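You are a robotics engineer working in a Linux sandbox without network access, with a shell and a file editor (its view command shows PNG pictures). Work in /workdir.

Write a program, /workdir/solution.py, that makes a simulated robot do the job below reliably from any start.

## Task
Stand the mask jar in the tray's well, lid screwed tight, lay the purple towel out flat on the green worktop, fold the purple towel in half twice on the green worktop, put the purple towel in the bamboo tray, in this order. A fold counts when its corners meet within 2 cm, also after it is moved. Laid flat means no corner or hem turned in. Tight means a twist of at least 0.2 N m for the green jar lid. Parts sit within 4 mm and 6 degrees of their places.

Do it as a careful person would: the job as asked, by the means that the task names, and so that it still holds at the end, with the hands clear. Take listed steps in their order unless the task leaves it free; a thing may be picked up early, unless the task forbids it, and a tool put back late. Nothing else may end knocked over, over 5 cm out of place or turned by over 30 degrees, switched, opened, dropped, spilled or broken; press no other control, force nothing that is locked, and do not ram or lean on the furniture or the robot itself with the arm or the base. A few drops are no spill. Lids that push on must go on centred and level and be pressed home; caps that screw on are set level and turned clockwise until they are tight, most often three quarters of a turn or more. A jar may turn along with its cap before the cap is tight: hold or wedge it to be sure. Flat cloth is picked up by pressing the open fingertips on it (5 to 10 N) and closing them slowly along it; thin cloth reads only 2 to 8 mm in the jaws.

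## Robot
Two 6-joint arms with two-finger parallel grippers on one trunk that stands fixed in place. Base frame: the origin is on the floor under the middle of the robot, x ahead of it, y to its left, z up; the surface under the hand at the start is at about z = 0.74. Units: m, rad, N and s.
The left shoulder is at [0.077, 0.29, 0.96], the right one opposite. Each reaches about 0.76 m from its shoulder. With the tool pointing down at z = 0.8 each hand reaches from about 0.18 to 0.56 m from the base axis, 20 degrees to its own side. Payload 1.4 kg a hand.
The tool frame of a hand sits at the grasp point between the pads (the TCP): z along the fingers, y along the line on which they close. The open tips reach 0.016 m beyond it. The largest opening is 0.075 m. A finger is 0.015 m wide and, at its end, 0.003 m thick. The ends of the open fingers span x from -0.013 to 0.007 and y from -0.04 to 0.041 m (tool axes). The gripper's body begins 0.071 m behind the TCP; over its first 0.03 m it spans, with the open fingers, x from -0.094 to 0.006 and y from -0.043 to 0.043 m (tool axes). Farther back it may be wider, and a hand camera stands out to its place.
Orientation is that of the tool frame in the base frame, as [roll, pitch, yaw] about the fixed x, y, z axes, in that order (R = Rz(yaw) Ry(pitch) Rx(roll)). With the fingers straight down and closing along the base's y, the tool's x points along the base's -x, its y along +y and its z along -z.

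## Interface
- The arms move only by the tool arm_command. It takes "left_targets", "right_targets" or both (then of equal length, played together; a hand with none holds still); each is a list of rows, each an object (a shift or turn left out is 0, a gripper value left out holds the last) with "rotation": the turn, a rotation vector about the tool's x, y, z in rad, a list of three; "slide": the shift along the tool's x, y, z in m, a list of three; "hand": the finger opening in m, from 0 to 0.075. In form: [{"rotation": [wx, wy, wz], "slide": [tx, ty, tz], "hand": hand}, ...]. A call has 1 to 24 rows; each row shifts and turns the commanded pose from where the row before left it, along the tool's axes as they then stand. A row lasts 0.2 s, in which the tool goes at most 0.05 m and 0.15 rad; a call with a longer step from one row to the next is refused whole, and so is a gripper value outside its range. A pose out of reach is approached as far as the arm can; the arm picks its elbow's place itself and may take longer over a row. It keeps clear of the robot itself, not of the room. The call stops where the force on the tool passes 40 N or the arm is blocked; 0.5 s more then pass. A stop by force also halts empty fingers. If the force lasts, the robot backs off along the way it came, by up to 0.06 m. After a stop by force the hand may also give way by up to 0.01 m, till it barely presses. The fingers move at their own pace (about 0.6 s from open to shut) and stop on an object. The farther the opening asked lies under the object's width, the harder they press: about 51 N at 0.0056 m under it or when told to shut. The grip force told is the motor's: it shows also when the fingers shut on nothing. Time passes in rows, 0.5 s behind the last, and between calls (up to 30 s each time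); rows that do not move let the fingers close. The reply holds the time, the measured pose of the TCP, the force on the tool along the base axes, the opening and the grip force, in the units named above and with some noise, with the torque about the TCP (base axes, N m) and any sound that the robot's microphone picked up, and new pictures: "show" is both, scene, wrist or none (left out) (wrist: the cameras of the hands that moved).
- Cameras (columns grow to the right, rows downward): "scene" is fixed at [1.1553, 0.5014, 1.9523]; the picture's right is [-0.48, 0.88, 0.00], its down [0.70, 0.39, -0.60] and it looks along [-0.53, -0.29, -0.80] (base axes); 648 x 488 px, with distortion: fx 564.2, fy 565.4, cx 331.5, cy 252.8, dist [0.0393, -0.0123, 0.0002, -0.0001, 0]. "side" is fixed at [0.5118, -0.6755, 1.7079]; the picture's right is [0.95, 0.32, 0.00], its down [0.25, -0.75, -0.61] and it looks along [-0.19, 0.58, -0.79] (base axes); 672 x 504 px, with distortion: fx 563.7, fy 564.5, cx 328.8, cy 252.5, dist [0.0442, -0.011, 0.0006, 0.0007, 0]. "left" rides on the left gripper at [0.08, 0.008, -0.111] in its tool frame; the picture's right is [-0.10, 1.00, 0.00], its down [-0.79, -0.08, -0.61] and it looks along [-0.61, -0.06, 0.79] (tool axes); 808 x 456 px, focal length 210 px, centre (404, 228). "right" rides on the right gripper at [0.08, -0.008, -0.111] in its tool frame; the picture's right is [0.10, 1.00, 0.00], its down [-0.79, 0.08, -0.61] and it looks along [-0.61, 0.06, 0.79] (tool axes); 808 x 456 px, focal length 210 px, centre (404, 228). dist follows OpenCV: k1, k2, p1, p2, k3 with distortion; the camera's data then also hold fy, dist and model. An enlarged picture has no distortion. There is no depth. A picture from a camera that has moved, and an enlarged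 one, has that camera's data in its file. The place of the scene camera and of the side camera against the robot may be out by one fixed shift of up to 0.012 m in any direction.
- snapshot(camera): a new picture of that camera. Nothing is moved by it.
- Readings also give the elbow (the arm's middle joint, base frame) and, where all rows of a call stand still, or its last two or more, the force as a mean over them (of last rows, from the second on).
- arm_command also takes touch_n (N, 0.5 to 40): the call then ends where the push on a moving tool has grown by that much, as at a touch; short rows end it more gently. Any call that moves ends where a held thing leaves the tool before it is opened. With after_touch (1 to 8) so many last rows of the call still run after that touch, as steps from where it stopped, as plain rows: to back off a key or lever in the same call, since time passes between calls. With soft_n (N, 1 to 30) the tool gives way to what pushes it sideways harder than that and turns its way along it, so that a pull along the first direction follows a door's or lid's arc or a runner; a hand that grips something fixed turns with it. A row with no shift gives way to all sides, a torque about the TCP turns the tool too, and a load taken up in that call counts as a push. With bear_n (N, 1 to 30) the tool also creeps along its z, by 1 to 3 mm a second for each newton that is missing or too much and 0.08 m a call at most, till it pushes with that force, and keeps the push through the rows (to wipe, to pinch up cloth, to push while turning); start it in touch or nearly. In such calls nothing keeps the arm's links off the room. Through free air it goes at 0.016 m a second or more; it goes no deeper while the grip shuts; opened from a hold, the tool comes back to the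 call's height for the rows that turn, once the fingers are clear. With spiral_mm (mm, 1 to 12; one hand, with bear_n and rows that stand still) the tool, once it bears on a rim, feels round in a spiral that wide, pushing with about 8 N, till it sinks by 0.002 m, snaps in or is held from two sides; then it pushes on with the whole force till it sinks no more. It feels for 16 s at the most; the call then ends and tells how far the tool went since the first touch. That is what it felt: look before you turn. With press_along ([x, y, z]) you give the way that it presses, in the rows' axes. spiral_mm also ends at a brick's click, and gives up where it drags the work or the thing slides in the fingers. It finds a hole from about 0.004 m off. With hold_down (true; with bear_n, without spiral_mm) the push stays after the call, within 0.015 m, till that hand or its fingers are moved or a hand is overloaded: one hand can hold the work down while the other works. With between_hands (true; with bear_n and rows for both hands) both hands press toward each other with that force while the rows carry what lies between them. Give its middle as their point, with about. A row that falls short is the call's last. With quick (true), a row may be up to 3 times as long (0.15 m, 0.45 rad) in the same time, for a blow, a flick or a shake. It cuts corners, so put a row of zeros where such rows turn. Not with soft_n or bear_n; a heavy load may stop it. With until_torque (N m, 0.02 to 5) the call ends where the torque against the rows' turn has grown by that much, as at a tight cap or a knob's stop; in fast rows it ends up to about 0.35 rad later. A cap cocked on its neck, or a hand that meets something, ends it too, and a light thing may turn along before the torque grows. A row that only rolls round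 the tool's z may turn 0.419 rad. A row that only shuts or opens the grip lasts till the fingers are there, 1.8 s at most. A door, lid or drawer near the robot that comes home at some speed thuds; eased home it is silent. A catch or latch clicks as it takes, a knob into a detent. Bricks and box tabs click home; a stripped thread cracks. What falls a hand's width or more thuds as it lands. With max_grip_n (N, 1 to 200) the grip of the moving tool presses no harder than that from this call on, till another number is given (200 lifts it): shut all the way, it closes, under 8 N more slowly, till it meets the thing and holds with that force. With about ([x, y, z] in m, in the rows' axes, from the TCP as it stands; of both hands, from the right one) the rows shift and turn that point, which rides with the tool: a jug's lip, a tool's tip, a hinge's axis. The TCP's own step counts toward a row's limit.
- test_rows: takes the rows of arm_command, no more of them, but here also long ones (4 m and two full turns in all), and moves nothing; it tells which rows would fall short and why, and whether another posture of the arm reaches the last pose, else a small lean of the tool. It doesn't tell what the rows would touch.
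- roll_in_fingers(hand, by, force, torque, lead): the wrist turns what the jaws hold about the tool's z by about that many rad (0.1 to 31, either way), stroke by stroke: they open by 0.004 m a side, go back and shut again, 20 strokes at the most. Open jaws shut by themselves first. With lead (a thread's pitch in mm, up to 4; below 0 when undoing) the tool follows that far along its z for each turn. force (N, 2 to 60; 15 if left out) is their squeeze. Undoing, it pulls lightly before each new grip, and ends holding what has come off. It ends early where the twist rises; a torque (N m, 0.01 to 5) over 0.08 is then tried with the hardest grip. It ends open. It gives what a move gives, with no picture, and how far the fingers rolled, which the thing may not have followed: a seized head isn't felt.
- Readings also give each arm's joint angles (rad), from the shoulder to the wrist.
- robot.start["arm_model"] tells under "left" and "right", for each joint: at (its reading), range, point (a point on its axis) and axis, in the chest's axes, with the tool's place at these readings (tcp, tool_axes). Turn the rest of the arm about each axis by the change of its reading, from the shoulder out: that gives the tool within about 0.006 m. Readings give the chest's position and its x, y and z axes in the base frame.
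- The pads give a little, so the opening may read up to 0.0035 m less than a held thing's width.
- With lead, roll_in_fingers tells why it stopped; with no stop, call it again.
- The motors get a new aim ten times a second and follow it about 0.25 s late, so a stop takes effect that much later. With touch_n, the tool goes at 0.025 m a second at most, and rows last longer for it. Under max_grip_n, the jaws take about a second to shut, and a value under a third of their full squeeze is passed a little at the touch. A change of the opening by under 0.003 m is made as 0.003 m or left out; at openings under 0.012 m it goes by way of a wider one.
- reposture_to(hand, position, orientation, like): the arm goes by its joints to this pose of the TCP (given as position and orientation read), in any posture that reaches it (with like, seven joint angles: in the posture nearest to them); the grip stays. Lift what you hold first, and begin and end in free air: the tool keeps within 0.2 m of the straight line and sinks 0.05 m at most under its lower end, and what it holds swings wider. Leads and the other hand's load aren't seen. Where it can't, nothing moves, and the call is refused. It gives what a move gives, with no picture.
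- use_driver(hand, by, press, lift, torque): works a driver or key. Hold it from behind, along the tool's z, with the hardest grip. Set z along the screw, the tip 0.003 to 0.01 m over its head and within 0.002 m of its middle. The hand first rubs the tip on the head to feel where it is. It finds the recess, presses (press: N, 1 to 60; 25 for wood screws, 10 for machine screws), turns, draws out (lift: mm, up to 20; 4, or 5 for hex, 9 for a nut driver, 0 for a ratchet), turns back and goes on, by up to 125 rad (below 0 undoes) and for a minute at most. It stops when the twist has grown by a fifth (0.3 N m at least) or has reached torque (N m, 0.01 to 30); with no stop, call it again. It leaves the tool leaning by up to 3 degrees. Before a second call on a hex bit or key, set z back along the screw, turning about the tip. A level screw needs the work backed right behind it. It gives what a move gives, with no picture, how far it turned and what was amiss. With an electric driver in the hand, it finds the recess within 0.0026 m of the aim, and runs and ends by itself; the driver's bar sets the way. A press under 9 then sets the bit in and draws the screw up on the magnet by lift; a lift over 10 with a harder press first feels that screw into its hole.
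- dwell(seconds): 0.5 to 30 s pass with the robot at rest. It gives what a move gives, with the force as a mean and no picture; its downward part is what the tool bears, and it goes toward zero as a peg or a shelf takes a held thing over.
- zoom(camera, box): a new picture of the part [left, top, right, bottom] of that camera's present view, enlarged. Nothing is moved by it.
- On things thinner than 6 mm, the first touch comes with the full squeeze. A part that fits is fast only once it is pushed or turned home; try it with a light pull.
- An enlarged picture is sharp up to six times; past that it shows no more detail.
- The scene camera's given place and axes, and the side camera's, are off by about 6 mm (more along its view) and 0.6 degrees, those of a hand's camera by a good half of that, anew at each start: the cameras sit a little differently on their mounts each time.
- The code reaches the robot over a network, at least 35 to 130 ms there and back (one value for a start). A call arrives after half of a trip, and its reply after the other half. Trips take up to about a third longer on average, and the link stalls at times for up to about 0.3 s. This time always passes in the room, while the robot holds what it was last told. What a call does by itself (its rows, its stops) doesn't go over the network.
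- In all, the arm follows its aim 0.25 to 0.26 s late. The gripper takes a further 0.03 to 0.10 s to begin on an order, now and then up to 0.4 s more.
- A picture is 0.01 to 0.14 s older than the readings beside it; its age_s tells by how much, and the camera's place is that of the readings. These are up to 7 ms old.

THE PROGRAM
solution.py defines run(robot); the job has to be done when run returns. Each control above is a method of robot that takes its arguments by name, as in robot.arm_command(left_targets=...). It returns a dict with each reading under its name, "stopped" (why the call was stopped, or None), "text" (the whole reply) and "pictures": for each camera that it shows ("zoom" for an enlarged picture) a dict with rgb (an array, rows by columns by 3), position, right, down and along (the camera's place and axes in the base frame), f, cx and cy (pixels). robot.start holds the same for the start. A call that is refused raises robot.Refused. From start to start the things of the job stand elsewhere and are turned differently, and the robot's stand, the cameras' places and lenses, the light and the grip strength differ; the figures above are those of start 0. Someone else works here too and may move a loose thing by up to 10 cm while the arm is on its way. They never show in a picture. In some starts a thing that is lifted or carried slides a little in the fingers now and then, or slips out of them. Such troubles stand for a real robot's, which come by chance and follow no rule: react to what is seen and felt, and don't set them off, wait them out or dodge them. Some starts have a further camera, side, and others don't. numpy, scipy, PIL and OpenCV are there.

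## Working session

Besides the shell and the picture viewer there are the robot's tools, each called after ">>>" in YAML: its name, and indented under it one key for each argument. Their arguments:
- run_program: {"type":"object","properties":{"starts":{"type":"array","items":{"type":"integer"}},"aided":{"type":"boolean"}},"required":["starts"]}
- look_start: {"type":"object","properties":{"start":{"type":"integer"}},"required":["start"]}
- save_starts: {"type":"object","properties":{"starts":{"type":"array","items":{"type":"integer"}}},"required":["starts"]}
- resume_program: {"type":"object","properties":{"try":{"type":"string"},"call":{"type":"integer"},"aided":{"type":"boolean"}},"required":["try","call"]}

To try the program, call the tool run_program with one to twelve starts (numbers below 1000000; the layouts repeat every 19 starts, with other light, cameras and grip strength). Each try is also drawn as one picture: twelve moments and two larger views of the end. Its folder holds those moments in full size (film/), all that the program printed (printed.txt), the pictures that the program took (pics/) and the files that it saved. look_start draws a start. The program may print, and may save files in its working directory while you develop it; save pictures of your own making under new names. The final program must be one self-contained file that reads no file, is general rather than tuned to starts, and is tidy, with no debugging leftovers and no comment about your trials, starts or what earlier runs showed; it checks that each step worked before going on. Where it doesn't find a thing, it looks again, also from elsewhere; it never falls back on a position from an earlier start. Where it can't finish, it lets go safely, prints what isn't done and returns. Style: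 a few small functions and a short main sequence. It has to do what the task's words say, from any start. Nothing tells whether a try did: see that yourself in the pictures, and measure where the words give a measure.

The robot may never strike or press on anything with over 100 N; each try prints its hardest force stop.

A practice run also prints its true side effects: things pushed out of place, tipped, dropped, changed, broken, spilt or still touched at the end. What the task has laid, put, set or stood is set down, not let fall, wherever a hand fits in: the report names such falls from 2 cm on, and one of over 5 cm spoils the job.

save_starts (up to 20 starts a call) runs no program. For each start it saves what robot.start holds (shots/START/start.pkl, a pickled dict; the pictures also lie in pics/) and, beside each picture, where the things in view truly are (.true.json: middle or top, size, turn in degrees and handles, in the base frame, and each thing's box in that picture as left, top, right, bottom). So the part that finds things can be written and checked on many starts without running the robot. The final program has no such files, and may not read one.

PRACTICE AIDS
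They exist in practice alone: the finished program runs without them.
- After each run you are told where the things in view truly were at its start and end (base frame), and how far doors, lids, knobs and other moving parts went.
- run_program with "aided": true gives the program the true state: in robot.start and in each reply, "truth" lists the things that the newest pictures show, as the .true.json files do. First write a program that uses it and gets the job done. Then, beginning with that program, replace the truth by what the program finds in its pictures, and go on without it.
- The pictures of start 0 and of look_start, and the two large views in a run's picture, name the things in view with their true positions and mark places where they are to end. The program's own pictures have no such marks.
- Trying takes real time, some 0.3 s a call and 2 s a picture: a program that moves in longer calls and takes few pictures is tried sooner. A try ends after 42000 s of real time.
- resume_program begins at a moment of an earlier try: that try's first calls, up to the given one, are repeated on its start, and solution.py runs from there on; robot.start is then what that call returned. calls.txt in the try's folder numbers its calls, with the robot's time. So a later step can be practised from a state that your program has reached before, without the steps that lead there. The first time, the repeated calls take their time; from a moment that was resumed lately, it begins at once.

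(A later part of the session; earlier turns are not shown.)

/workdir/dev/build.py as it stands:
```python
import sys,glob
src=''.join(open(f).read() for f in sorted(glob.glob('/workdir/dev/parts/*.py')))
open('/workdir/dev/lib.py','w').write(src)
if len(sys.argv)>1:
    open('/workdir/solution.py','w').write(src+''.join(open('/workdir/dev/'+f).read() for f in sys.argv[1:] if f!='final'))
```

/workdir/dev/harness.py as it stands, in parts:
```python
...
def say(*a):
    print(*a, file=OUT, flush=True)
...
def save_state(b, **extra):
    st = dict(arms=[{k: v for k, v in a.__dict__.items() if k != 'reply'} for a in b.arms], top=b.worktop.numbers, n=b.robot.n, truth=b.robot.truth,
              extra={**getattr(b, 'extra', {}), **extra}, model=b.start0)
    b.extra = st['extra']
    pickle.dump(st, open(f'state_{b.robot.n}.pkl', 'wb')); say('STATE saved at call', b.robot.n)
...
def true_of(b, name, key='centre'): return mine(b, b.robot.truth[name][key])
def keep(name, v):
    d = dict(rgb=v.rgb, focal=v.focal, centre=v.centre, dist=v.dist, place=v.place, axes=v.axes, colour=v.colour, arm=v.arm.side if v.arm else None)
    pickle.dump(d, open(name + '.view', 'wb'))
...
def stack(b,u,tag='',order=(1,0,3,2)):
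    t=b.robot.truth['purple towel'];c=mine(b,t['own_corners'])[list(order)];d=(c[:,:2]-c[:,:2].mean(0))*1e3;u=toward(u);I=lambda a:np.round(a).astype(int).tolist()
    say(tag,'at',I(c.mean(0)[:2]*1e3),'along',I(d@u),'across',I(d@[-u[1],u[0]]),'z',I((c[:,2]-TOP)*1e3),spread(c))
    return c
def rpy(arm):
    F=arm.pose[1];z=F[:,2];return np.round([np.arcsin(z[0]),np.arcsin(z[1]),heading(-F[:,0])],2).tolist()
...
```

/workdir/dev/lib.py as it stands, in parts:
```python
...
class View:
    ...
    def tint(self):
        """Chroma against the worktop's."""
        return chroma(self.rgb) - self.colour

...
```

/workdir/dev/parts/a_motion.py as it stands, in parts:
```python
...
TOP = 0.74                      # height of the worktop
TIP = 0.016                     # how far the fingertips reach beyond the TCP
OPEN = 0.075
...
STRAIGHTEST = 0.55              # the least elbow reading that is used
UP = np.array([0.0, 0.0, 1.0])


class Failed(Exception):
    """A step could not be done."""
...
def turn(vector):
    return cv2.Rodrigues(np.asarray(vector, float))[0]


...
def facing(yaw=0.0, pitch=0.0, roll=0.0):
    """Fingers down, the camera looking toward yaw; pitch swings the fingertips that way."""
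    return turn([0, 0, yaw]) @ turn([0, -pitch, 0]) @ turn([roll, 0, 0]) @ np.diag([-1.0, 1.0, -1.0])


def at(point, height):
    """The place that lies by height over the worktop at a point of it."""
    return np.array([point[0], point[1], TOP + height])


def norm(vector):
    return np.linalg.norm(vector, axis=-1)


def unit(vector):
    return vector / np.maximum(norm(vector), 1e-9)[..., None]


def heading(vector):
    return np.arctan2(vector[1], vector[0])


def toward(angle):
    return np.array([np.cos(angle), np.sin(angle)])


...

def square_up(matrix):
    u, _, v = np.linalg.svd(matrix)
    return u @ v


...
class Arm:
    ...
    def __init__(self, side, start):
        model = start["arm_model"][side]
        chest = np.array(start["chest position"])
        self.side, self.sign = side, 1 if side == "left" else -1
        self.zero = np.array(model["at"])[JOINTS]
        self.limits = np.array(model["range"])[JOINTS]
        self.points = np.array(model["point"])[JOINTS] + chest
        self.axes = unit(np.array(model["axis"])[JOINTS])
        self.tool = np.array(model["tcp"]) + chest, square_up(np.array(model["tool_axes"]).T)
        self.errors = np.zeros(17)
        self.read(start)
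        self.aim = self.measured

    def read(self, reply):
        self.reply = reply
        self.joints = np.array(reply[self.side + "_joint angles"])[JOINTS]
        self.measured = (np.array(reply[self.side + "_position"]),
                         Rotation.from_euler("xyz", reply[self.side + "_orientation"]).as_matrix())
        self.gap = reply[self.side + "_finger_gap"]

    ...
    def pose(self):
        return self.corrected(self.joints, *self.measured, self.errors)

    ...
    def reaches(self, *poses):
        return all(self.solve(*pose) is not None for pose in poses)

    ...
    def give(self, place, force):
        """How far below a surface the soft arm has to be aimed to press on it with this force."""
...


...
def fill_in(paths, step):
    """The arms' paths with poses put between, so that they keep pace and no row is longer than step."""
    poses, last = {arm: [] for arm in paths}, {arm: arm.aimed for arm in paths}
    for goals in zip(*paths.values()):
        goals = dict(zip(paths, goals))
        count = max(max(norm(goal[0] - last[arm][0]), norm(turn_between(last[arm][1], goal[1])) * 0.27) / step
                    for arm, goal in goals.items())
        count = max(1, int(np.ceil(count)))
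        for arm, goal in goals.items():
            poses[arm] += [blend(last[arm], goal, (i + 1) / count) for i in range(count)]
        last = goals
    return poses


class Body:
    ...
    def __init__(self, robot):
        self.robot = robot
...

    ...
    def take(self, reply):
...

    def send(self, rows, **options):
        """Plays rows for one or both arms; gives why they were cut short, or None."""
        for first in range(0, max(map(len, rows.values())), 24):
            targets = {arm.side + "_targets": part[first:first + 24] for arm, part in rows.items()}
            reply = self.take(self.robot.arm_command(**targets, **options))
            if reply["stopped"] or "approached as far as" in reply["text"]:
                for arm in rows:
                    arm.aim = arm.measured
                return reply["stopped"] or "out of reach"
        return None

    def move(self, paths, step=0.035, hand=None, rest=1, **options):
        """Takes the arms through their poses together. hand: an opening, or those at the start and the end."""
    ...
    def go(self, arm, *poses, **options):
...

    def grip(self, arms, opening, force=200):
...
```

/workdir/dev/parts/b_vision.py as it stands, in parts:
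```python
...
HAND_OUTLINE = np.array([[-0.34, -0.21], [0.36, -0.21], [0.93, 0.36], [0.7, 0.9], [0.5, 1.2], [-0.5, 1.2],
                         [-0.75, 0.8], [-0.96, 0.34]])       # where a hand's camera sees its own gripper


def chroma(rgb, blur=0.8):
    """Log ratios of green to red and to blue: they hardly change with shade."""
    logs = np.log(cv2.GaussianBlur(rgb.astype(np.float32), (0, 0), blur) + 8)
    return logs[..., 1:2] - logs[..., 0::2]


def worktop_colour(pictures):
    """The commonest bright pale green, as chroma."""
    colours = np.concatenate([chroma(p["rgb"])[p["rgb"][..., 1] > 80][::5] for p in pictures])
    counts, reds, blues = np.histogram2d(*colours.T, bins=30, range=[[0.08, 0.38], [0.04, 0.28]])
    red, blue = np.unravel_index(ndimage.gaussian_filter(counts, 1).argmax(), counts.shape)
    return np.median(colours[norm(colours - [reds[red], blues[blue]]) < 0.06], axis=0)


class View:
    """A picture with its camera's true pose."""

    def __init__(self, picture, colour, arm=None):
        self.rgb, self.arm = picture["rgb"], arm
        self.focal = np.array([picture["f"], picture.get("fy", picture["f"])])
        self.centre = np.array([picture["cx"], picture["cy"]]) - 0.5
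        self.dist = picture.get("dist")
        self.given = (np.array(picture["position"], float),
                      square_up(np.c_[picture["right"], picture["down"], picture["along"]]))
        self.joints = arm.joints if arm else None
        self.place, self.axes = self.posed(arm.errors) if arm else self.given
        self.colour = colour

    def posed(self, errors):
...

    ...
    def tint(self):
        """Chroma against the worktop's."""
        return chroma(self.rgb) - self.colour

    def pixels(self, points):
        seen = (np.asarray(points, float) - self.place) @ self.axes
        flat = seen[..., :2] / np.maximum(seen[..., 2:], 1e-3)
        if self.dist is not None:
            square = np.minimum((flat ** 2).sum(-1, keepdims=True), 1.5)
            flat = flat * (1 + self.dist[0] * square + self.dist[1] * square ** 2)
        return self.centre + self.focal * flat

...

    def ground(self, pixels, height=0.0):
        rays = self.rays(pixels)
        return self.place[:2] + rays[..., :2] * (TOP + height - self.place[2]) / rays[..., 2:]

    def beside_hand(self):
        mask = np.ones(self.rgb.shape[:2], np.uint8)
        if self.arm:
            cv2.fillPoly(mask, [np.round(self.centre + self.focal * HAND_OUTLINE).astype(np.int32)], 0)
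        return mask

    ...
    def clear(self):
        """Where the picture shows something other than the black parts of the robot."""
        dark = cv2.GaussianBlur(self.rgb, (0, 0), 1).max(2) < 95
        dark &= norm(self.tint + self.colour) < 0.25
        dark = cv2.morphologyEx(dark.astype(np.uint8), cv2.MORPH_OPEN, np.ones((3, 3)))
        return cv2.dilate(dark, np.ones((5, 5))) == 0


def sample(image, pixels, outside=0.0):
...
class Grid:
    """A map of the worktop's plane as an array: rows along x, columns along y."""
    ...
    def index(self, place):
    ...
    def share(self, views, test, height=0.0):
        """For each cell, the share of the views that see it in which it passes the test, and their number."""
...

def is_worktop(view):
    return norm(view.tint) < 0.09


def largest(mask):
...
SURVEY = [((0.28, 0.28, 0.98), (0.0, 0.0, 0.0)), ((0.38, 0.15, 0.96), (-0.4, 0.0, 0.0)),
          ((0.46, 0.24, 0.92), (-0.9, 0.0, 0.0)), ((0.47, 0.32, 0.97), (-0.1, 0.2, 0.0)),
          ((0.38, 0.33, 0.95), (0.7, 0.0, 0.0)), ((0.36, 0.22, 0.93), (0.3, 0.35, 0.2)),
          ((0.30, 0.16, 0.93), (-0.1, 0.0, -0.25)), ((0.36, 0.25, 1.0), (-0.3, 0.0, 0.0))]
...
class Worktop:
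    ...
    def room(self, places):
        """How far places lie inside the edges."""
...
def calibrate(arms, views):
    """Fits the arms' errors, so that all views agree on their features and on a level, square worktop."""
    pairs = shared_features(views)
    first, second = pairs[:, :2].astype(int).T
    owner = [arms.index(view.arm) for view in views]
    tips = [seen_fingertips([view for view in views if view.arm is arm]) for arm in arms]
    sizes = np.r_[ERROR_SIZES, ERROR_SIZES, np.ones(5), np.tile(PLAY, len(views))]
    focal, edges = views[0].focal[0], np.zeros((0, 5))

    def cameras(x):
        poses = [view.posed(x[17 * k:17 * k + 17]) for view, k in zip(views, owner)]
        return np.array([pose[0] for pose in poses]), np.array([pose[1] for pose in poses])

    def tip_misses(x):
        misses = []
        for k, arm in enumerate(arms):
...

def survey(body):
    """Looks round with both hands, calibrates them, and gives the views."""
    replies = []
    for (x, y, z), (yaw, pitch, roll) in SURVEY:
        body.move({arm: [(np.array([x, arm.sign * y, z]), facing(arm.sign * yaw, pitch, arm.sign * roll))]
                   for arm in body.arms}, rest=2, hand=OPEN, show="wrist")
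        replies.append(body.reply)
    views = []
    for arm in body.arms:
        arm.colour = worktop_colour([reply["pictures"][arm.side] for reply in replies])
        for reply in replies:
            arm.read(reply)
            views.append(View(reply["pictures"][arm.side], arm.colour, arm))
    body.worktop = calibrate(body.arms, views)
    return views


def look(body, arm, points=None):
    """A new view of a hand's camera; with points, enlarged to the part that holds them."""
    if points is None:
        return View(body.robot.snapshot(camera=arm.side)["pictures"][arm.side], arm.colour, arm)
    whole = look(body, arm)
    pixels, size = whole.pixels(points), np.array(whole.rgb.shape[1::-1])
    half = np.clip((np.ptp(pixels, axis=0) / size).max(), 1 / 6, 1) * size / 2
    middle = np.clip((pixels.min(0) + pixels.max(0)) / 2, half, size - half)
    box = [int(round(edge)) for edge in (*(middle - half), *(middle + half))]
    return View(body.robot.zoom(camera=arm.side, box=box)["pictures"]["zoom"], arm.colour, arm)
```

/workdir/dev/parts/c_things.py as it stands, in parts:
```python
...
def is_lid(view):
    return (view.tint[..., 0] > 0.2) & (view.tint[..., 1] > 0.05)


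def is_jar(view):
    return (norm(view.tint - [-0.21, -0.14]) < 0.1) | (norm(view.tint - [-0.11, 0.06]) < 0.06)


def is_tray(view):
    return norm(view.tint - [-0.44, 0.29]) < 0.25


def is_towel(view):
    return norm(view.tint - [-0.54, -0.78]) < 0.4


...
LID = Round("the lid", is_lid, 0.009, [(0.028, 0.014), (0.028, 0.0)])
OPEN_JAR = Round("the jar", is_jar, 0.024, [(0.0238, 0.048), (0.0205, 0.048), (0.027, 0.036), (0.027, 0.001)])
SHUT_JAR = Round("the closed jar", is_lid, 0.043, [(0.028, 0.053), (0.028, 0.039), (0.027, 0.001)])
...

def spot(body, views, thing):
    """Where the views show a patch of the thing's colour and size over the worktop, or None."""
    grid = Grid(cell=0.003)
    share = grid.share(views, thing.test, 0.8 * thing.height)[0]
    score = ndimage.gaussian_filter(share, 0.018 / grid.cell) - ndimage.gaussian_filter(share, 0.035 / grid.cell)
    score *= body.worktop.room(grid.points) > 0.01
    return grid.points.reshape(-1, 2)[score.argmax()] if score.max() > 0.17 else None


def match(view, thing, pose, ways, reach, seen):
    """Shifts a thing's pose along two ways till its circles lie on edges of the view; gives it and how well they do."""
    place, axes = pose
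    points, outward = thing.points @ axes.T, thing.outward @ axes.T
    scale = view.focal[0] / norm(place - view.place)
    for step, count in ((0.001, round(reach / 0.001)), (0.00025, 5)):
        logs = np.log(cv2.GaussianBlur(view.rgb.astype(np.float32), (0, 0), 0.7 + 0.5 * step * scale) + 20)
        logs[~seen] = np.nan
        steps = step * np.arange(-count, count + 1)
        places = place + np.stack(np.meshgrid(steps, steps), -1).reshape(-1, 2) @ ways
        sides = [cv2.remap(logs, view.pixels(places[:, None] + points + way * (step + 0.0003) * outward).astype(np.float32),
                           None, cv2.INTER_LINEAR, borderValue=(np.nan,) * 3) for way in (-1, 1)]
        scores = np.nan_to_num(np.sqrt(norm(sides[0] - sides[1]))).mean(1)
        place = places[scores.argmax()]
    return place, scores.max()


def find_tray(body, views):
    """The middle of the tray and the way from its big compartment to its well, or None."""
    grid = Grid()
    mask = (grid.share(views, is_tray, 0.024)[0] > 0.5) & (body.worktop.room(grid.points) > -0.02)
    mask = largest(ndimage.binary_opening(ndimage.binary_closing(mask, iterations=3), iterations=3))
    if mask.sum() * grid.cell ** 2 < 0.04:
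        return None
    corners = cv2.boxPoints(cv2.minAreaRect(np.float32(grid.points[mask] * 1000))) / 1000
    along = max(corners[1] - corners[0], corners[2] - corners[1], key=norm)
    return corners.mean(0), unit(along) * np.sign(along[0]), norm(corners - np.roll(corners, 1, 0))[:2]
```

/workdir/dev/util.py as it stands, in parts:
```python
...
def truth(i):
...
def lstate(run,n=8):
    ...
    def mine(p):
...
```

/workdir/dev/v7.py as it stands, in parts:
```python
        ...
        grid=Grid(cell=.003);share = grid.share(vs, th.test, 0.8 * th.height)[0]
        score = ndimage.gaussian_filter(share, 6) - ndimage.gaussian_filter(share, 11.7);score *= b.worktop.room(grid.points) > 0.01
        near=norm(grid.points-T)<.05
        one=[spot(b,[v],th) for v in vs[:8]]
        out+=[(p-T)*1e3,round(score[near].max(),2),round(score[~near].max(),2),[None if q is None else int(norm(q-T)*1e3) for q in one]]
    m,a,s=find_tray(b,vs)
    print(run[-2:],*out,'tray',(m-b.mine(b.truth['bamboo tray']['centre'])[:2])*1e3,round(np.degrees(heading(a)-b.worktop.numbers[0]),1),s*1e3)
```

View /workdir/pics/m.png

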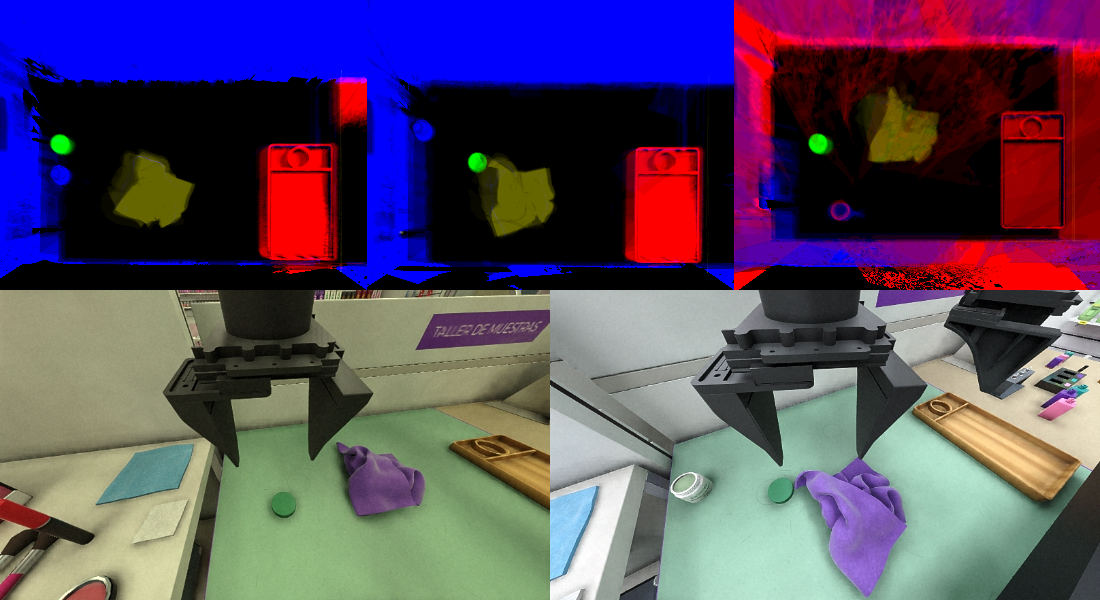

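```bash
cd /workdir/dev; python3 - <<'E'
p='parts/b_vision.py';s=open(p).read()
a=s.index('def worktop_colour');b=s.index('class View')
s=s[:a]+s[b:]
s=s.replace('''def is_worktop(view):''','''def worktop_colour(views):
    """The commonest chroma of what lies in front of the robot."""
    points = Grid((0.3, -0.15), (0.7, 0.38), 0.01).points.reshape(-1, 2)
    colours = []
    for view in views:
        pixels = view.pixels(np.c_[points, np.full(len(points), TOP)])
        pixels = pixels[(sample(view.beside_hand(), pixels) > 0.9) & (sample(view.rgb[..., 1], pixels) > 70)]
        colours.append(chroma(view.rgb)[tuple(pixels.astype(int).T[::-1])])
    colours = np.concatenate(colours)
    return np.median(colours[norm(colours - np.median(colours, axis=0)) < 0.08], axis=0)


def is_worktop(view):''')
s=s.replace('''    def __init__(self, picture, colour, arm=None):
        self.rgb, self.arm = picture["rgb"], arm
        self.focal = np.array([picture["f"], picture.get("fy", picture["f"])])
        self.centre = np.array([picture["cx"], picture["cy"]]) - 0.5
        self.dist = picture.get("dist")
''','''    def __init__(self, picture, arm):
        self.rgb, self.arm, self.joints = picture["rgb"], arm, arm.joints
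        self.focal, self.centre = picture["f"], np.array([picture["cx"], picture["cy"]]) - 0.5
''')
s=s.replace('''        self.joints = arm.joints if arm else None
        self.place, self.axes = self.posed(arm.errors) if arm else self.given
        self.colour = colour
''','''        self.place, self.axes = self.posed(arm.errors)
''')
s=s.replace('"""A picture with its camera\'s true pose."""','"""A picture of a hand\'s camera, with that camera\'s true pose."""')
s=s.replace("chroma(self.rgb) - self.colour","chroma(self.rgb) - self.arm.colour")
a=s.index('        flat = seen[..., :2] / np');b=s.index('    def ground')
s=s[:a]+'''        return self.centre + self.focal * seen[..., :2] / np.maximum(seen[..., 2:], 1e-3)

    def rays(self, pixels):
        flat = (np.asarray(pixels, float) - self.centre) / self.focal
        return np.concatenate([flat, np.ones_like(flat[..., :1])], -1) @ self.axes.T

'''+s[b:]
s=s.replace('''        if self.arm:
            cv2.fillPoly''','''        cv2.fillPoly''')
s=s.replace("dark &= norm(self.tint + self.colour) < 0.25","dark &= norm(self.tint - GREY) < 0.25")
s=s.replace('''

def chroma(''','''GREY = np.array([-0.21, -0.14])                              # the tint of white, grey and black things


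def chroma(''',1).replace("its own gripper\n\nGREY","its own gripper\nGREY")
s=s.replace("views[0].focal[0], np.zeros","views[0].focal, np.zeros")
a=s.index('    replies = []\n');b=s.index('    body.worktop = calibrate')
s=s[:a]+'''    views = []
    for (x, y, z), (yaw, pitch, roll) in SURVEY:
        body.move({arm: [(np.array([x, arm.sign * y, z]), facing(arm.sign * yaw, pitch, arm.sign * roll))]
                   for arm in body.arms}, rest=2, hand=OPEN, show="wrist")
        views += [View(body.reply["pictures"][arm.side], arm) for arm in body.arms]
    for arm in body.arms:
        arm.colour = worktop_colour([view for view in views if view.arm is arm])
'''+s[b:]
s=s.replace(', arm.colour, arm)',', arm)')
open(p,'w').write(s)
p='parts/c_things.py';s=open(p).read()
s=s.replace("norm(view.tint - [-0.21, -0.14])","norm(view.tint - GREY)").replace("view.focal[0]","view.focal")
s=s.replace('''def spot(body, views, thing):
    """Where the views show a patch of the thing's colour and size over the worktop, or None."""''','''def spot(body, views, thing, near=None):
    """Where the views show a patch of the thing's colour and size over the worktop, or None."""''')
s=s.replace('''    score *= body.worktop.room(grid.points) > 0.01
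''','''    score *= (body.worktop.room(grid.points) > 0.01) & (grid.points[..., 0] > BAR + 0.025)
    if near is not None:
        score *= norm(grid.points - near) < 0.15
''')
s=s.replace("(grid.share(views, is_tray, 0.024)[0] > 0.5) & (body.worktop.room(grid.points) > -0.02)","(grid.share(views, is_tray, 0.026)[0] > 0.8) & (body.worktop.room(grid.points) > -0.005)")
open(p,'w').write(s)
p='parts/a_motion.py';s=open(p).read()
s=s.replace("TIP = 0.016 ","BAR = 0.15                      # how far forward the robot's own frame reaches\nTIP = 0.016 ")
open(p,'w').write(s)
p='harness.py';s=open(p).read()
s=s.replace("dist=v.dist, ","").replace("colour=v.colour","colour=v.arm.colour")
open(p,'w').write(s)
p='util.py';s=open(p).read()
s+='''
import types
def fix(v):
    v.arm=types.SimpleNamespace(side=v.arm,colour=v.colour);v.focal=float(np.ravel(v.focal)[0]);return v
_lv,_lvs=lview,lviews
lview=lambda p:fix(_lv(p))
def lviews(p):
    import lib
    vs=[fix(v) for v in _lvs(p)]
    if p.endswith('/views.pkl'):
      for s in('left','right'):
        c=lib.worktop_colour([v for v in vs if v.arm.side==s])
        for v in vs:
            if v.arm.side==s: v.arm.colour=c
      vs.sort(key=lambda v:v.arm.side)
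    return vs
'''
open(p,'w').write(s)
E
python3 build.py; sed -i 's/one=\[spot(b,\[v\],th)/one=[spot(b,[v],th,T+.05)/; s/score \*= b.worktop.room(grid.points) > 0.01/score *= (b.worktop.room(grid.points) > 0.01)\&(grid.points[...,0]>.175)/; s/find_tray(b,vs)/find_tray(b,vs[8:])/; s/s\*1e3)/s*1e3,vs[0].arm.colour*100,vs[8].arm.colour*100)/' v7.py; python3 v7.py
```

```text
19 [ 4.6 -1.6] 0.43 0.0 [17, 6, 7, 7, 4, 4, 4, 4] [ 5.6 -3.9] 0.3 0.23 [3, 8, None, 11, 5, 8, 5, 5] tray [-4.7  0.8] 0.2 [190. 360.] [20.3 19.3] [21.8 18.6]
20 [-1.2 -3.1] 0.42 0.0 [5, 3, 1, 1, 4, 5, 5, 4] [-4.9 -5.4] 0.37 0.16 [5, 3, 1, 2, None, 5, 207, 14] tray [-49.1  -0.8] -0.7 [250. 188.] [17.4 16.8] [16.3 17.1]
21 [1.  4.1] 0.37 0.0 [5, 2, 4, 7, 4, 2, None, 2] [-3.  -6.3] 0.27 0.14 [9, 0, 2, 2, 2, 2, 3, 3] tray [-9.3 -0.7] 0.4 [190. 356.] [24.2 10.9] [27.9 12.6]
22 [-2.4 -6.8] 0.33 0.02 [5, None, None, None, 2, 2, 6, 4] [-6.  -2.2] 0.37 0.15 [9, 3, 3, 3, 6, 6, None, None] tray [-49.5  -0.5] 0.1 [254. 188.] [20.  16.3] [18.5 18.4]Traceback (most recent call last):
  File "/workdir/dev/v7.py", line 14, in <module>
    m,a,s=find_tray(b,vs[8:])
    ^^^^^
TypeError: cannot unpack non-iterable NoneType object
```

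```bash
cd /workdir/dev; cat > v9.py <<'E'
from util import *
from lib import *
import glob
np.set_printoptions(precision=2,suppress=True,linewidth=200)
for d in sorted(glob.glob('/workdir/runs/042*')):
    run=d.split('/')[-1];b=lstate(run);vs=lviews(d+'/views.pkl');out=[]
    for n,ext,h,V in(('bamboo tray',(.16,.08),.026,vs[8:]),('purple towel',(.03,.03),.03,vs),('green jar lid',(.012,.012),.014,vs[:8])):
        c=b.mine(b.truth[n]['centre'])[:2];P=Grid(c-ext,c+ext,.004).points.reshape(-1,2);C=[]
        for v in V:
            px=v.pixels(np.c_[P,np.full(len(P),TOP+h)]);px=px[sample(v.beside_hand(),px)>.9].astype(int);C.append(np.c_[v.tint[px[:,1],px[:,0]],v.rgb[px[:,1],px[:,0]].max(1)/100])
        out.append(np.percentile(np.concatenate(C),[3,50,97],axis=0).T.ravel())
    print(run[-2:],*out)
E
python3 v9.py
```

```text
19 [-0.63 -0.46 -0.42  0.17  0.25  0.49  0.78  1.7   2.05] [-0.65 -0.58 -0.39 -0.99 -0.83 -0.53  0.48  1.16  1.58] [0.39 0.43 0.46 0.2  0.22 0.24 0.99 1.12 1.25]
20 [-0.6  -0.42 -0.37  0.14  0.22  0.49  1.08  2.09  2.41] [-0.63 -0.52 -0.35 -0.97 -0.73 -0.45  0.23  1.64  1.91] [0.25 0.36 0.42 0.12 0.16 0.19 1.46 1.54 1.66]
21 [-0.59 -0.44 -0.4   0.16  0.21  0.48  0.95  1.96  2.31] [-0.6  -0.51 -0.37 -0.93 -0.72 -0.47  0.69  1.89  2.22] [0.21 0.37 0.44 0.08 0.15 0.18 1.28 1.58 1.74]
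22 [-0.62 -0.42 -0.37  0.13  0.22  0.54  0.94  2.07  2.44] [-0.62 -0.47 -0.36 -0.93 -0.66 -0.46  0.57  1.67  2.09] [0.23 0.29 0.36 0.1  0.13 0.16 1.47 1.65 1.79]
23 [-0.64 -0.37 -0.21  0.09  0.18  0.6   1.11  2.5   2.55] [-0.61 -0.43 -0.31 -0.91 -0.6  -0.4   0.15  1.76  2.13] [0.37 0.42 0.49 0.2  0.23 0.27 1.32 1.4  1.45]
24 [-0.66 -0.45 -0.41  0.14  0.2   0.51  0.73  1.82  2.31] [-0.64 -0.55 -0.37 -1.03 -0.82 -0.49  0.28  1.12  1.88] [0.39 0.42 0.46 0.15 0.18 0.2  1.19 1.29 1.38]
25 [-0.65 -0.45 -0.41  0.15  0.2   0.51  0.87  1.94  2.35] [-0.64 -0.56 -0.37 -0.97 -0.8  -0.47  0.39  1.3   1.8 ] [0.17 0.28 0.38 0.06 0.11 0.15 1.26 1.43 1.58]
26 [-0.66 -0.46 -0.4   0.16  0.24  0.51  0.74  1.65  1.96] [-0.64 -0.57 -0.36 -0.98 -0.81 -0.47  0.18  1.2   1.59] [ 0.01  0.41  0.6  -0.    0.21  0.4   0.43  1.19  1.47]
27 [-0.62 -0.44 -0.39  0.16  0.22  0.55  0.99  2.03  2.34] [-0.63 -0.53 -0.38 -0.96 -0.74 -0.51  0.49  1.63  2.02] [0.31 0.35 0.41 0.12 0.15 0.18 1.35 1.5  1.7 ]
28 [-0.65 -0.44 -0.4   0.17  0.21  0.53  0.98  2.16  2.51] [-0.63 -0.53 -0.36 -0.94 -0.74 -0.46  0.55  1.56  2.09] [0.15 0.22 0.26 0.06 0.09 0.12 1.27 1.53 1.63]
```

```bash
cd /workdir/dev; python3 - <<'E'
p='parts/c_things.py';s=open(p).read()
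s=s.replace("(view.tint[..., 0] > 0.2) & (view.tint[..., 1] > 0.05)","(view.tint[..., 0] > 0.14) & (view.tint[..., 1] > 0.03)")
s=s.replace("return norm(view.tint - [-0.44, 0.29]) < 0.25","return (view.tint[..., 0] < -0.17) & (view.tint[..., 1] > 0.05)")
s=s.replace("return norm(view.tint - [-0.54, -0.78]) < 0.4","return (view.tint[..., 0] < -0.22) & (view.tint[..., 1] < -0.34)")
open(p,'w').write(s)
E
python3 build.py; python3 v7.py
```

```text
19 [ 4.6 -1.6] 0.44 0.0 [17, 6, 7, 7, 4, 4, 4, 4] [ 5.6 -3.9] 0.3 0.23 [3, 8, None, 11, 5, 8, 5, 5] tray [-3.7 -0.2] 0.2 [192. 362.] [20.3 19.3] [21.8 18.6]
20 [-1.2 -3.1] 0.44 0.0 [4, 3, 1, 1, 1, 5, 5, 4] [-4.9 -5.4] 0.37 0.16 [5, 3, 1, 2, None, 5, 207, 14] tray [-1.5 -0. ] 0.0 [347.2 189.6] [17.4 16.8] [16.3 17.1]
21 [1.  4.1] 0.39 0.0 [5, 2, 2, 4, 4, 2, None, 2] [-3.  -6.3] 0.27 0.14 [9, 0, 2, 2, 2, 2, 3, 3] tray [-8.3  0.3] 0.4 [192. 358.] [24.2 10.9] [27.9 12.6]
22 [-2.4 -3.8] 0.4 0.02 [5, None, None, None, 2, 2, 6, 4] [-6.  -2.2] 0.37 0.15 [9, 3, 3, 3, 6, 6, None, None] tray [-3.5  0.5] 0.1 [190. 346.] [20.  16.3] [18.5 18.4]
23 [-4.   0.3] 0.44 0.01 [6, 1, 1, 1, 11, 3, None, None] [ 0.1 -0.3] 0.38 0.16 [2, 2, 0, None, 0, 0, 2, 2] tray [-1.8  0.9] 0.1 [188. 342.] [16.6 21.5] [13.2 23.4]
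24 [-0.2 -3. ] 0.44 0.02 [3, 14, None, None, 0, 2, 6, 3] [-0.  -1.2] 0.4 0.23 [1, 3, 3, 9, 1, 3, 3, 1] tray [-9.   0.6] 0.4 [190. 362.] [22.3 13.1] [25.9 12. ]
25 [-2.   1.1] 0.42 0.0 [5, 2, 1, 1, 2, 2, 2, 2] [-0.3 -2.7] 0.37 0.16 [4, 2, 0, 0, 0, 0, 2, 4] tray [-9.4  1.5] -0.3 [191.4 359.1] [17.8 15.2] [23.9 15.6]
26 [19.8 -0.3] 0.44 0.15 [19, 19, 22, 22, 19, 19, 8, 13] [19.8 -0.4] 0.39 0.19 [20, 19, 22, None, 26, 22, 19, 20] tray [20.2  1.6] 0.0 [190. 344.] [23.  36.1] [19.9 17. ]
27 [-0.7 -0.2] 0.44 0.0 [3, 0, 0, 2, 2, 0, 3, 3] [-3.3 -9.2] 0.26 0.14 [3, None, None, None, 0, 3, 9, 3] tray [-1.7  0.7] -0.0 [190.4 345.8] [22.3 15.6] [19.3 26.6]
28 [-2.9  0.7] 0.43 0.0 [6, 2, 4, None, None, None, 6, 3] [-5.7 -2. ] 0.31 0.15 [8, 3, 2, 3, 5, 2, 5, 5] tray [-2.  0.] 0.2 [190. 344.] [21.5 15.5] [21.9 19.6]
```

```bash
cd /workdir/dev; python3 - <<'E'
p='parts/a_motion.py';s=open(p).read()
s=s.replace('''UP = np.array([0.0, 0.0, 1.0])
''','''UP = np.array([0.0, 0.0, 1.0])
HAND = np.array([[x, y, z] for x, z in ((-0.1, -0.07), (-0.1, -0.11), (0.115, -0.09), (0.115, -0.13))
                 for y in (-0.055, 0.055)])      # corners of the gripper's body and of its camera, in the tool's axes
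''')
s=s.replace('''def square_up(''','''def shifted(pose, shift):
    return pose[0] + shift, pose[1]


def backed_off(pose, by):
    return shifted(pose, -by * pose[1][:, 2])


def square_up(''')
s=s.replace('''        self.aim = self.measured

    def read''','''        self.aim, self.lost = self.measured, False

    def read''')
s=s.replace('''                    arm.aim = arm.measured
                return''','''                    arm.aim, arm.lost = arm.measured, True
                return''')
s+='''
    def settle(self, arm, *poses):
        """Goes through the poses, each time making up for how far the soft arm stayed off the one before."""
        for place, axes in poses:
            aimed, now = arm.aimed, arm.pose
            if self.go(arm, (place + aimed[0] - now[0], aimed[1] @ now[1].T @ axes), step=0.02, rest=2):
                raise Failed(f"the {arm.side} hand met something")

    def travel(self, goals, height=0.14, **options):
        """Takes the hands up to a height, across, and down to their goals."""
        def raised(pose):
            return shifted(pose, max(0, TOP + height - pose[0][2]) * UP)

        paths = {arm: [raised(arm.aimed), raised(goal), goal] for arm, goal in goals.items()}
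        for arm in goals:
            if arm.lost:
                self.go(arm, paths[arm][0])
                self.renew_aim(arm)
        if self.move(paths, **options):
            raise Failed("a hand was stopped on its way")

    def renew_aim(self, arm):
        """After a stop the commanded pose isn't known exactly: this sets it anew."""
        angles = Rotation.from_matrix(arm.aim[1]).as_euler("xyz")
        try:
            self.take(self.robot.reposture_to(hand=arm.side, position=arm.aim[0].tolist(), orientation=angles.tolist(),
                                              like=self.reply[arm.side + "_joint angles"]))
            arm.lost = False
        except self.robot.Refused:
            arm.aim = arm.measured

    def fits(self, arm, *poses):
        """Whether the arm reaches the poses with its hand clear of the robot's frame and of the furniture."""
        for place, axes in poses:
            x, y, height = (place + HAND @ axes.T - TOP * UP).T
            beyond = np.maximum(y - self.worktop.left, self.worktop.right - y)
            if ((x < BAR) & (abs(y) < 0.39) & (height < 0.22) | (x > self.worktop.far - 0.01) | (height < 0.03)
                    | (beyond > 0) & (height < 0.09) | (beyond > 0.12) & (height < 0.2)).any():
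                return False
        return arm.reaches(*poses)
'''
open(p,'w').write(s)

p='parts/b_vision.py';s=open(p).read()
a=s.index('def survey(body)');b=s.index('def look(')
s=s[:a]+'''def scan(body, stations=(1, 3, 0)):
    """Looks round with both hands, which end at rest; keeps the views."""
    body.views = []
    for (x, y, z), (yaw, pitch, roll) in (SURVEY[number] for number in stations):
        body.travel({arm: (np.array([x, arm.sign * y, z]), facing(arm.sign * yaw, pitch, arm.sign * roll))
                     for arm in body.arms}, rest=2, hand=OPEN, show="wrist")
        body.views += [View(body.reply["pictures"][arm.side], arm) for arm in body.arms]
    return body.views


def survey(body):
    """The first look round, by which the hands are calibrated."""
    views = scan(body, range(len(SURVEY)))
    for arm in body.arms:
        arm.colour = worktop_colour([view for view in views if view.arm is arm])
    body.worktop = calibrate(body.arms, views)
    return views


'''+s[b:]
open(p,'w').write(s)

p='parts/a_motion.py';s=open(p).read()
s=s.replace('''        paths = {arm: [raised(arm.aimed), raised(goal), goal] for arm, goal in goals.items()}
        for arm in goals:
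            if arm.lost:
                self.go(arm, paths[arm][0])
                self.renew_aim(arm)
        if self.move(paths, **options):''','''        for arm in goals:
            if arm.lost:
                self.go(arm, raised(arm.aimed))
                self.renew_aim(arm)
        if self.move({arm: [raised(arm.aimed), raised(goal), goal] for arm, goal in goals.items()}, **options):''')
s=s.replace("        count = max(1, int(np.ceil(count)))\n","        count = int(np.ceil(count - 0.01))\n")
open(p,'w').write(s)

p='parts/c_things.py';s=open(p).read()
a=s.index('def match(')
s=s[:a]+'''def match(view, thing, poses, ways, reach, hidden):
    """Shifts each pose of a thing along two ways till its circles lie on edges of the view; gives the best, and how well."""
    scale = view.focal / norm(poses[0][0] - view.place)
    for step, count in ((0.001, round(reach / 0.001)), (0.00025, 5)):
        logs = np.log(cv2.GaussianBlur(view.rgb.astype(np.float32), (0, 0), 0.7 + 0.5 * step * scale) + 20)
        logs[hidden] = np.nan
        steps = step * np.arange(-count, count + 1)
        shifts, found = np.stack(np.meshgrid(steps, steps), -1).reshape(-1, 2) @ ways, []
        for place, axes in poses:
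            sides = [view.pixels(place + shifts[:, None] + (thing.points + side * thing.outward) @ axes.T)
                     for side in (-step - 0.0003, step + 0.0003)]
            inner, outer = (cv2.remap(logs, np.float32(side), None, cv2.INTER_LINEAR, borderValue=(np.nan,) * 3) for side in sides)
            scores = np.nan_to_num(np.sqrt(norm(inner - outer))).mean(1)
            found.append(((place + shifts[scores.argmax()], axes), scores.max()))
        poses = [pose for pose, _ in found]
    return max(found, key=lambda one: one[1])


def outline(view, thing, pose):
    """The part of the view that a thing covers."""
    corners = cv2.convexHull(np.int32(view.pixels(pose[0] + (thing.points + 0.001 * thing.outward) @ pose[1].T)))
    return cv2.fillConvexPoly(np.zeros(view.rgb.shape[:2], np.uint8), corners, 1) > 0


def surroundings(point, height):
    return np.array([at(point, up) + [x, y, 0] for x in (-0.045, 0.045) for y in (-0.045, 0.045) for up in (0, height)])


def measure(view, thing, point, hidden=False):
    """Just where a thing stands that is expected near a point."""
    hidden = hidden | ~view.clear
    pose, score = match(view, thing, [(at(point, 0), np.eye(3))], np.eye(3)[:2], 0.014, hidden)
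    shown = outline(view, thing, pose) & ~hidden
    share = (thing.test(view) & shown).sum() / (shown.sum() + 1)
    trace("measure", view, thing, pose, score, share)
    if share < 0.5:
        raise Failed(f"{thing.name} isn't where it was seen")
    return pose[0][:2]


def find_tray(body):
    """The middle of the tray's far end, and the way from its big compartment to there."""
    grid = Grid()
    mask = grid.share([view for view in body.views if view.arm is body.right], is_tray, 0.026)[0] > 0.8
    mask &= body.worktop.room(grid.points) > -0.005
    mask = largest(ndimage.binary_opening(ndimage.binary_closing(mask, iterations=3), iterations=3))
    if mask.sum() * grid.cell ** 2 < 0.04:
        raise Failed("the tray was not found")
    corners = cv2.boxPoints(cv2.minAreaRect(np.float32(grid.points[mask] * 1000))) / 1000
    along = max(corners[1] - corners[0], corners[2] - corners[1], key=norm)
    along = along * np.sign(along[0])
    return corners.mean(0) + along / 2, unit(along)


def clearance(body, places, others):
    """How far places lie from the towel, the tray and the round things at the other points."""
    grid = Grid(cell=0.004)
    taken = (grid.share(body.views, is_towel, 0.01)[0] > 0.5) | (grid.share(body.views, is_tray, 0.02)[0] > 0.6)
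    taken = ndimage.binary_opening(taken, iterations=2)
    room = grid.read(ndimage.distance_transform_edt(~taken) * grid.cell, places)
    return np.min([room] + [norm(places - point) - 0.028 for point in others], axis=0)
'''
open(p,'w').write(s)
E
cat > parts/d_jar.py <<'E'


# ---------------------------------------------------------------- the jar

PAD = np.array([-0.002, 0.0, 0.01])          # the middle of the fingertips' pads, in the tool's axes
LID_SET = 0.042                              # height of the lid's lower edge as it lies on the neck
WELL_FLOOR = 0.005


class Hold:
    """How a thing sits in a hand: its foot in the tool's axes, and the hand's pitch with the thing upright."""

    def __init__(self, thing, pitch, foot=None):
        self.thing, self.pitch = thing, pitch
        self.foot = PAD - thing.level * facing(0, pitch)[2] if foot is None else foot

    def tool(self, point, height, yaw):
        """The tool's pose at which the thing stands upright with its foot at this height."""
        axes = facing(yaw, self.pitch)
        return at(point, height) - axes @ self.foot, axes

    def pose(self, tool, tilt=0.0):
        """The thing's pose, if it has swung between the pads by tilt."""
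        swing = turn([0, tilt, 0])
        return tool[0] + tool[1] @ (PAD + swing @ (self.foot - PAD)), tool[1] @ swing @ facing(0, self.pitch).T

    def note(self, tool, pose):
        up = pose[1][:, 2] @ tool[1]
        self.foot, self.pitch = (pose[0] - tool[0]) @ tool[1] * [1, 0, 1], np.arctan2(-up[0], -up[2])


def outward(arm, point):
    return heading(point - arm.points[0, :2])


def yaws(body, arm, hold, point, height, spare=0.04):
    """The yaws at which the hand can set its thing down at a point, the most outward first."""
    for swing in sorted(np.arange(-1.8, 1.81, 0.15), key=abs):
        yaw = outward(arm, point) + swing
        if body.fits(arm, hold.tool(point, height + spare, yaw), hold.tool(point, height, yaw)):
            yield yaw


def choose_hold(body, arm, thing, point, goal, others):
    """The most upright hold that serves at the point and at the goal, with room for the fingers; and its yaw."""
    angles = outward(arm, point) + np.arange(-1.8, 1.81, 0.15)
    across = 0.042 * toward(angles + np.pi / 2).T
    room = np.minimum(*clearance(body, np.array([point + across, point - across]), others))
    cost = 60 * np.maximum(0, 0.016 - room) + 0.05 * abs(angles - outward(arm, point))
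    holds = [Hold(thing, pitch) for pitch in np.arange(0, 0.95, 0.12)]
    holds = [hold for hold in holds if next(yaws(body, arm, hold, *goal), None) is not None]
    for _, number, yaw in sorted((hold.pitch + one, number, yaw) for number, hold in enumerate(holds) for one, yaw in zip(cost, angles)):
        pose = holds[number].tool(point, 0, yaw)
        if body.fits(arm, pose, backed_off(pose, 0.06), shifted(pose, 0.03 * UP)):
            return holds[number], yaw
    raise Failed(f"the {arm.side} hand can't take {thing.name} there")


def check_hold(body, arm, hold, view=None):
    """Looks how the thing sits in the fingers now."""
    if not 0.048 < arm.gap < 0.058:
        raise Failed(f"{hold.thing.name} isn't in the hand")
    tool = arm.pose
    place, axes = hold.pose(tool)
    view = view or look(body, arm, place + 1.5 * hold.thing.points @ axes.T)
    tilts = np.r_[0:0.1:0.025, -0.025:-0.1:-0.025, 0.1:0.5:0.05, -0.1:-0.5:-0.05]
    pose, score = match(view, hold.thing, [hold.pose(tool, tilt) for tilt in tilts], tool[1].T[::2], 0.008, ~view.clear)
    trace("hold", view, hold.thing, pose, score, hold.pitch, hold.foot)
    hold.note(tool, pose)
    trace("held", hold.pitch, hold.foot)
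    return pose


def close_on(body, arm, hold, point, yaw):
    """Finds a thing from just above it, and shuts the fingers on it."""
    thing = hold.thing
    above = (thing.height - thing.level + 0.025) / np.cos(hold.pitch)
    body.travel({arm: backed_off(hold.tool(point, 0, yaw), above)}, height=0.12, hand=OPEN, rest=2)
    point = measure(look(body, arm, surroundings(point, thing.height)), thing, point)
    pose = hold.tool(point, 0, yaw)
    body.settle(arm, backed_off(pose, above - 0.015), backed_off(pose, 0.006), pose)
    trace("at", arm, pose)
    hold.note(arm.pose, (at(point, 0), np.eye(3)))
    body.grip([arm], 0)
    if not 0.048 < arm.gap < 0.058:
        raise Failed(f"the fingers missed {thing.name}")
    return point


def pick(body, arm, thing, point, goal, others=()):
    hold, yaw = choose_hold(body, arm, thing, point, goal, others)
    trace("pick", thing.name, hold.pitch, yaw)
    point = close_on(body, arm, hold, point, yaw)
    body.go(arm, hold.tool(point, 0.025, yaw), step=0.015, rest=2)
    check_hold(body, arm, hold)
    return hold


def carry(body, arm, hold, point, height, yaw):
    """Takes a held thing to hover at a point, no higher than what lies on the way demands."""
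    start = hold.pose(arm.pose)[0][:2]
    crosses = clearance(body, np.linspace(start, point, 30), ()).min() < 0.035
    goal = hold.tool(point, height, yaw)
    body.travel({arm: goal}, height=goal[0][2] - TOP - height + (0.11 if crosses else 0.065), step=0.03, rest=2)


def align(body, arm, hold, target, point, yaw):
    """Lowers a held thing till it is just over a target, watching both; gives where the target is."""
    for gap in (0.01, 0.004, 0.001):
        view = look(body, arm, surroundings(point, target.height + hold.thing.height + 0.02))
        held = check_hold(body, arm, hold, view)
        point = measure(view, target, point, outline(view, hold.thing, held))
        trace("off", held[0] - at(point, target.height))
        body.settle(arm, hold.tool(point, target.height + gap, yaw))
    return point


def press(body, arm, hold, point, height, yaw, force):
    """Lowers a held thing onto its seat; gives how far above the seat it stays."""
    body.settle(arm, hold.tool(point, height - arm.give(point, force), yaw))
    return hold.pose(arm.pose)[0][2] - TOP - height


def let_go(body, arm):
    """Takes the push off a thing, opens the fingers and draws them off it."""
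    body.go(arm, arm.pose)
    body.grip([arm], OPEN)
    body.go(arm, backed_off(arm.aimed, 0.045))


def set_down(body, arm, hold, point):
    yaw = next(yaws(body, arm, hold, point, 0), None)
    if yaw is None:
        raise Failed(f"the {arm.side} hand can't set {hold.thing.name} down there")
    carry(body, arm, hold, point, 0.02, yaw)
    check_hold(body, arm, hold)
    body.settle(arm, hold.tool(point, 0.006, yaw))
    trace("down", press(body, arm, hold, point, 0, yaw, 3))
    let_go(body, arm)


def free_spot(body, cost, others=()):
    """The place on the worktop with room for the jar and the fingers that costs least."""
    places = Grid((0.28, -0.3), (0.6, 0.5), 0.01).points.reshape(-1, 2)
    room = np.minimum(clearance(body, places, others), body.worktop.room(places))
    return places[np.argmin(cost(places) + 20 * np.maximum(0, 0.06 - room))]


def outside_zone(body, places):
    """How far places lie outside the zone in which the left hand can turn freely while it points down."""
    distance = norm(places - body.left.points[0, :2])
    return np.maximum.reduce([0 * distance, distance - 0.41, 0.3 - places[..., 0], places[..., 1] - body.worktop.left + 0.045])


def twist(body, arm, centre, angle, **options):
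    """Turns the hand clockwise about the upright through centre, by the angle or as far as it can."""
    poses, (place, axes) = [], arm.aimed
    for swing in (turn(-part * UP) for part in np.arange(0.12, angle, 0.12)):
        pose = at(centre, 0) + swing @ (place - at(centre, 0)), swing @ axes
        if not body.fits(arm, shifted(pose, (arm.pose[0] - place) * UP)):
            break
        poses.append(pose)
    return 0.12 * len(poses), body.go(arm, *poses, **options)


def put_lid_on(body, lid, jar):
    """Sets the lid on the neck and turns it till the jar, pressed on the worktop, turns along."""
    arm = body.left
    hold = pick(body, arm, LID, lid, (jar, LID_SET), [jar])
    yaw = max(yaws(body, arm, hold, jar, LID_SET))
    carry(body, arm, hold, jar, OPEN_JAR.height + 0.02, yaw)
    jar = align(body, arm, hold, OPEN_JAR, jar, yaw)
    trace("lid above seat", press(body, arm, hold, jar, LID_SET, yaw, 10))
    turned = twist(body, arm, jar, 3)[0]
    trace("turned", turned, arm)
    while turned < 6:
        jar = hold.pose(arm.pose)[0][:2]
        let_go(body, arm)
        hold = Hold(SHUT_JAR, 0.0)
        yaw = max(yaws(body, arm, hold, jar, 0))
        jar = close_on(body, arm, hold, jar, yaw)
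        press(body, arm, hold, jar, 0, yaw, 14)
        turned += max(1, twist(body, arm, jar, 3)[0])
        trace("turned", turned, arm)
    let_go(body, arm)
E
cat > parts/z_trace.py <<'E'


def trace(*things):
    pass
E
cat >> harness.py <<'E'
TR={'n':0,'b':None}
def trace(tag,*a):
    b=TR['b'];out=[]
    if a and isinstance(a[0],View):
        v,th,pose=a[:3];I=v.rgb.copy()
        for p in v.pixels(pose[0]+th.points@pose[1].T): cv2.circle(I,(int(p[0]+.5),int(p[1]+.5)),1,(255,0,0),-1)
        TR['n']+=1;cv2.imwrite(f"m{TR['n']}.png",I[::-1,::-1,::-1]);keep(f"m{TR['n']}",v);out.append(f"[m{TR['n']}] {th.name}")
        a=((pose[0]-TOP*UP),)+a[3:]
    for x in a:
        if isinstance(x,Arm):
            r=b.reply;out.append(f"p {np.round((x.pose[0]-TOP*UP)*1e3,1)} {rpy(x)} F {r[x.side+'_wrist_force']} tz {r[x.side+'_wrist_torque'][2]} gap {x.gap}")
        elif isinstance(x,tuple): out.append(str(np.round((x[0]-TOP*UP)*1e3,1)))
        elif isinstance(x,np.ndarray): out.append(str(np.round(x*1e3,1)))
        elif isinstance(x,float): out.append(f'{x:.4g}' if abs(x)<.1 else f'{x:.2f}')
        else: out.append(str(x))
    say(b.robot.n,tag,*out)
    T=b.robot.truth
    if tag in('turned','down','lid above seat','tight','seated') and 'mask jar' in T:
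        say('      true',*[f"{n[-3:]} {np.round((true_of(b,n)-TOP*UP)*1e3).astype(int)} yaw {T[n]['yaw']} tilt {T[n]['tilt']}" for n in('green jar lid','mask jar')])
_begin=begin
def begin(*a):
    b=_begin(*a);TR['b']=b
    for arm in b.arms: arm.__dict__.setdefault('lost',False)
    return b
E
cat > exp43.py <<'E'
def run(robot):
    b=begin(robot,'/workdir/runs/005_start13/state_8.pkl');L,R=b.arms
    scan(b);jar,lid=spot(b,b.views,OPEN_JAR),spot(b,b.views,LID);say(jar*1e3,lid*1e3,true_of(b,'mask jar')*1e3,true_of(b,'green jar lid')*1e3)
    put_lid_on(b,lid,jar)
    scan(b);save_state(b)
E
python3 build.py harness.py exp43.py
```

```text
(no output)
```

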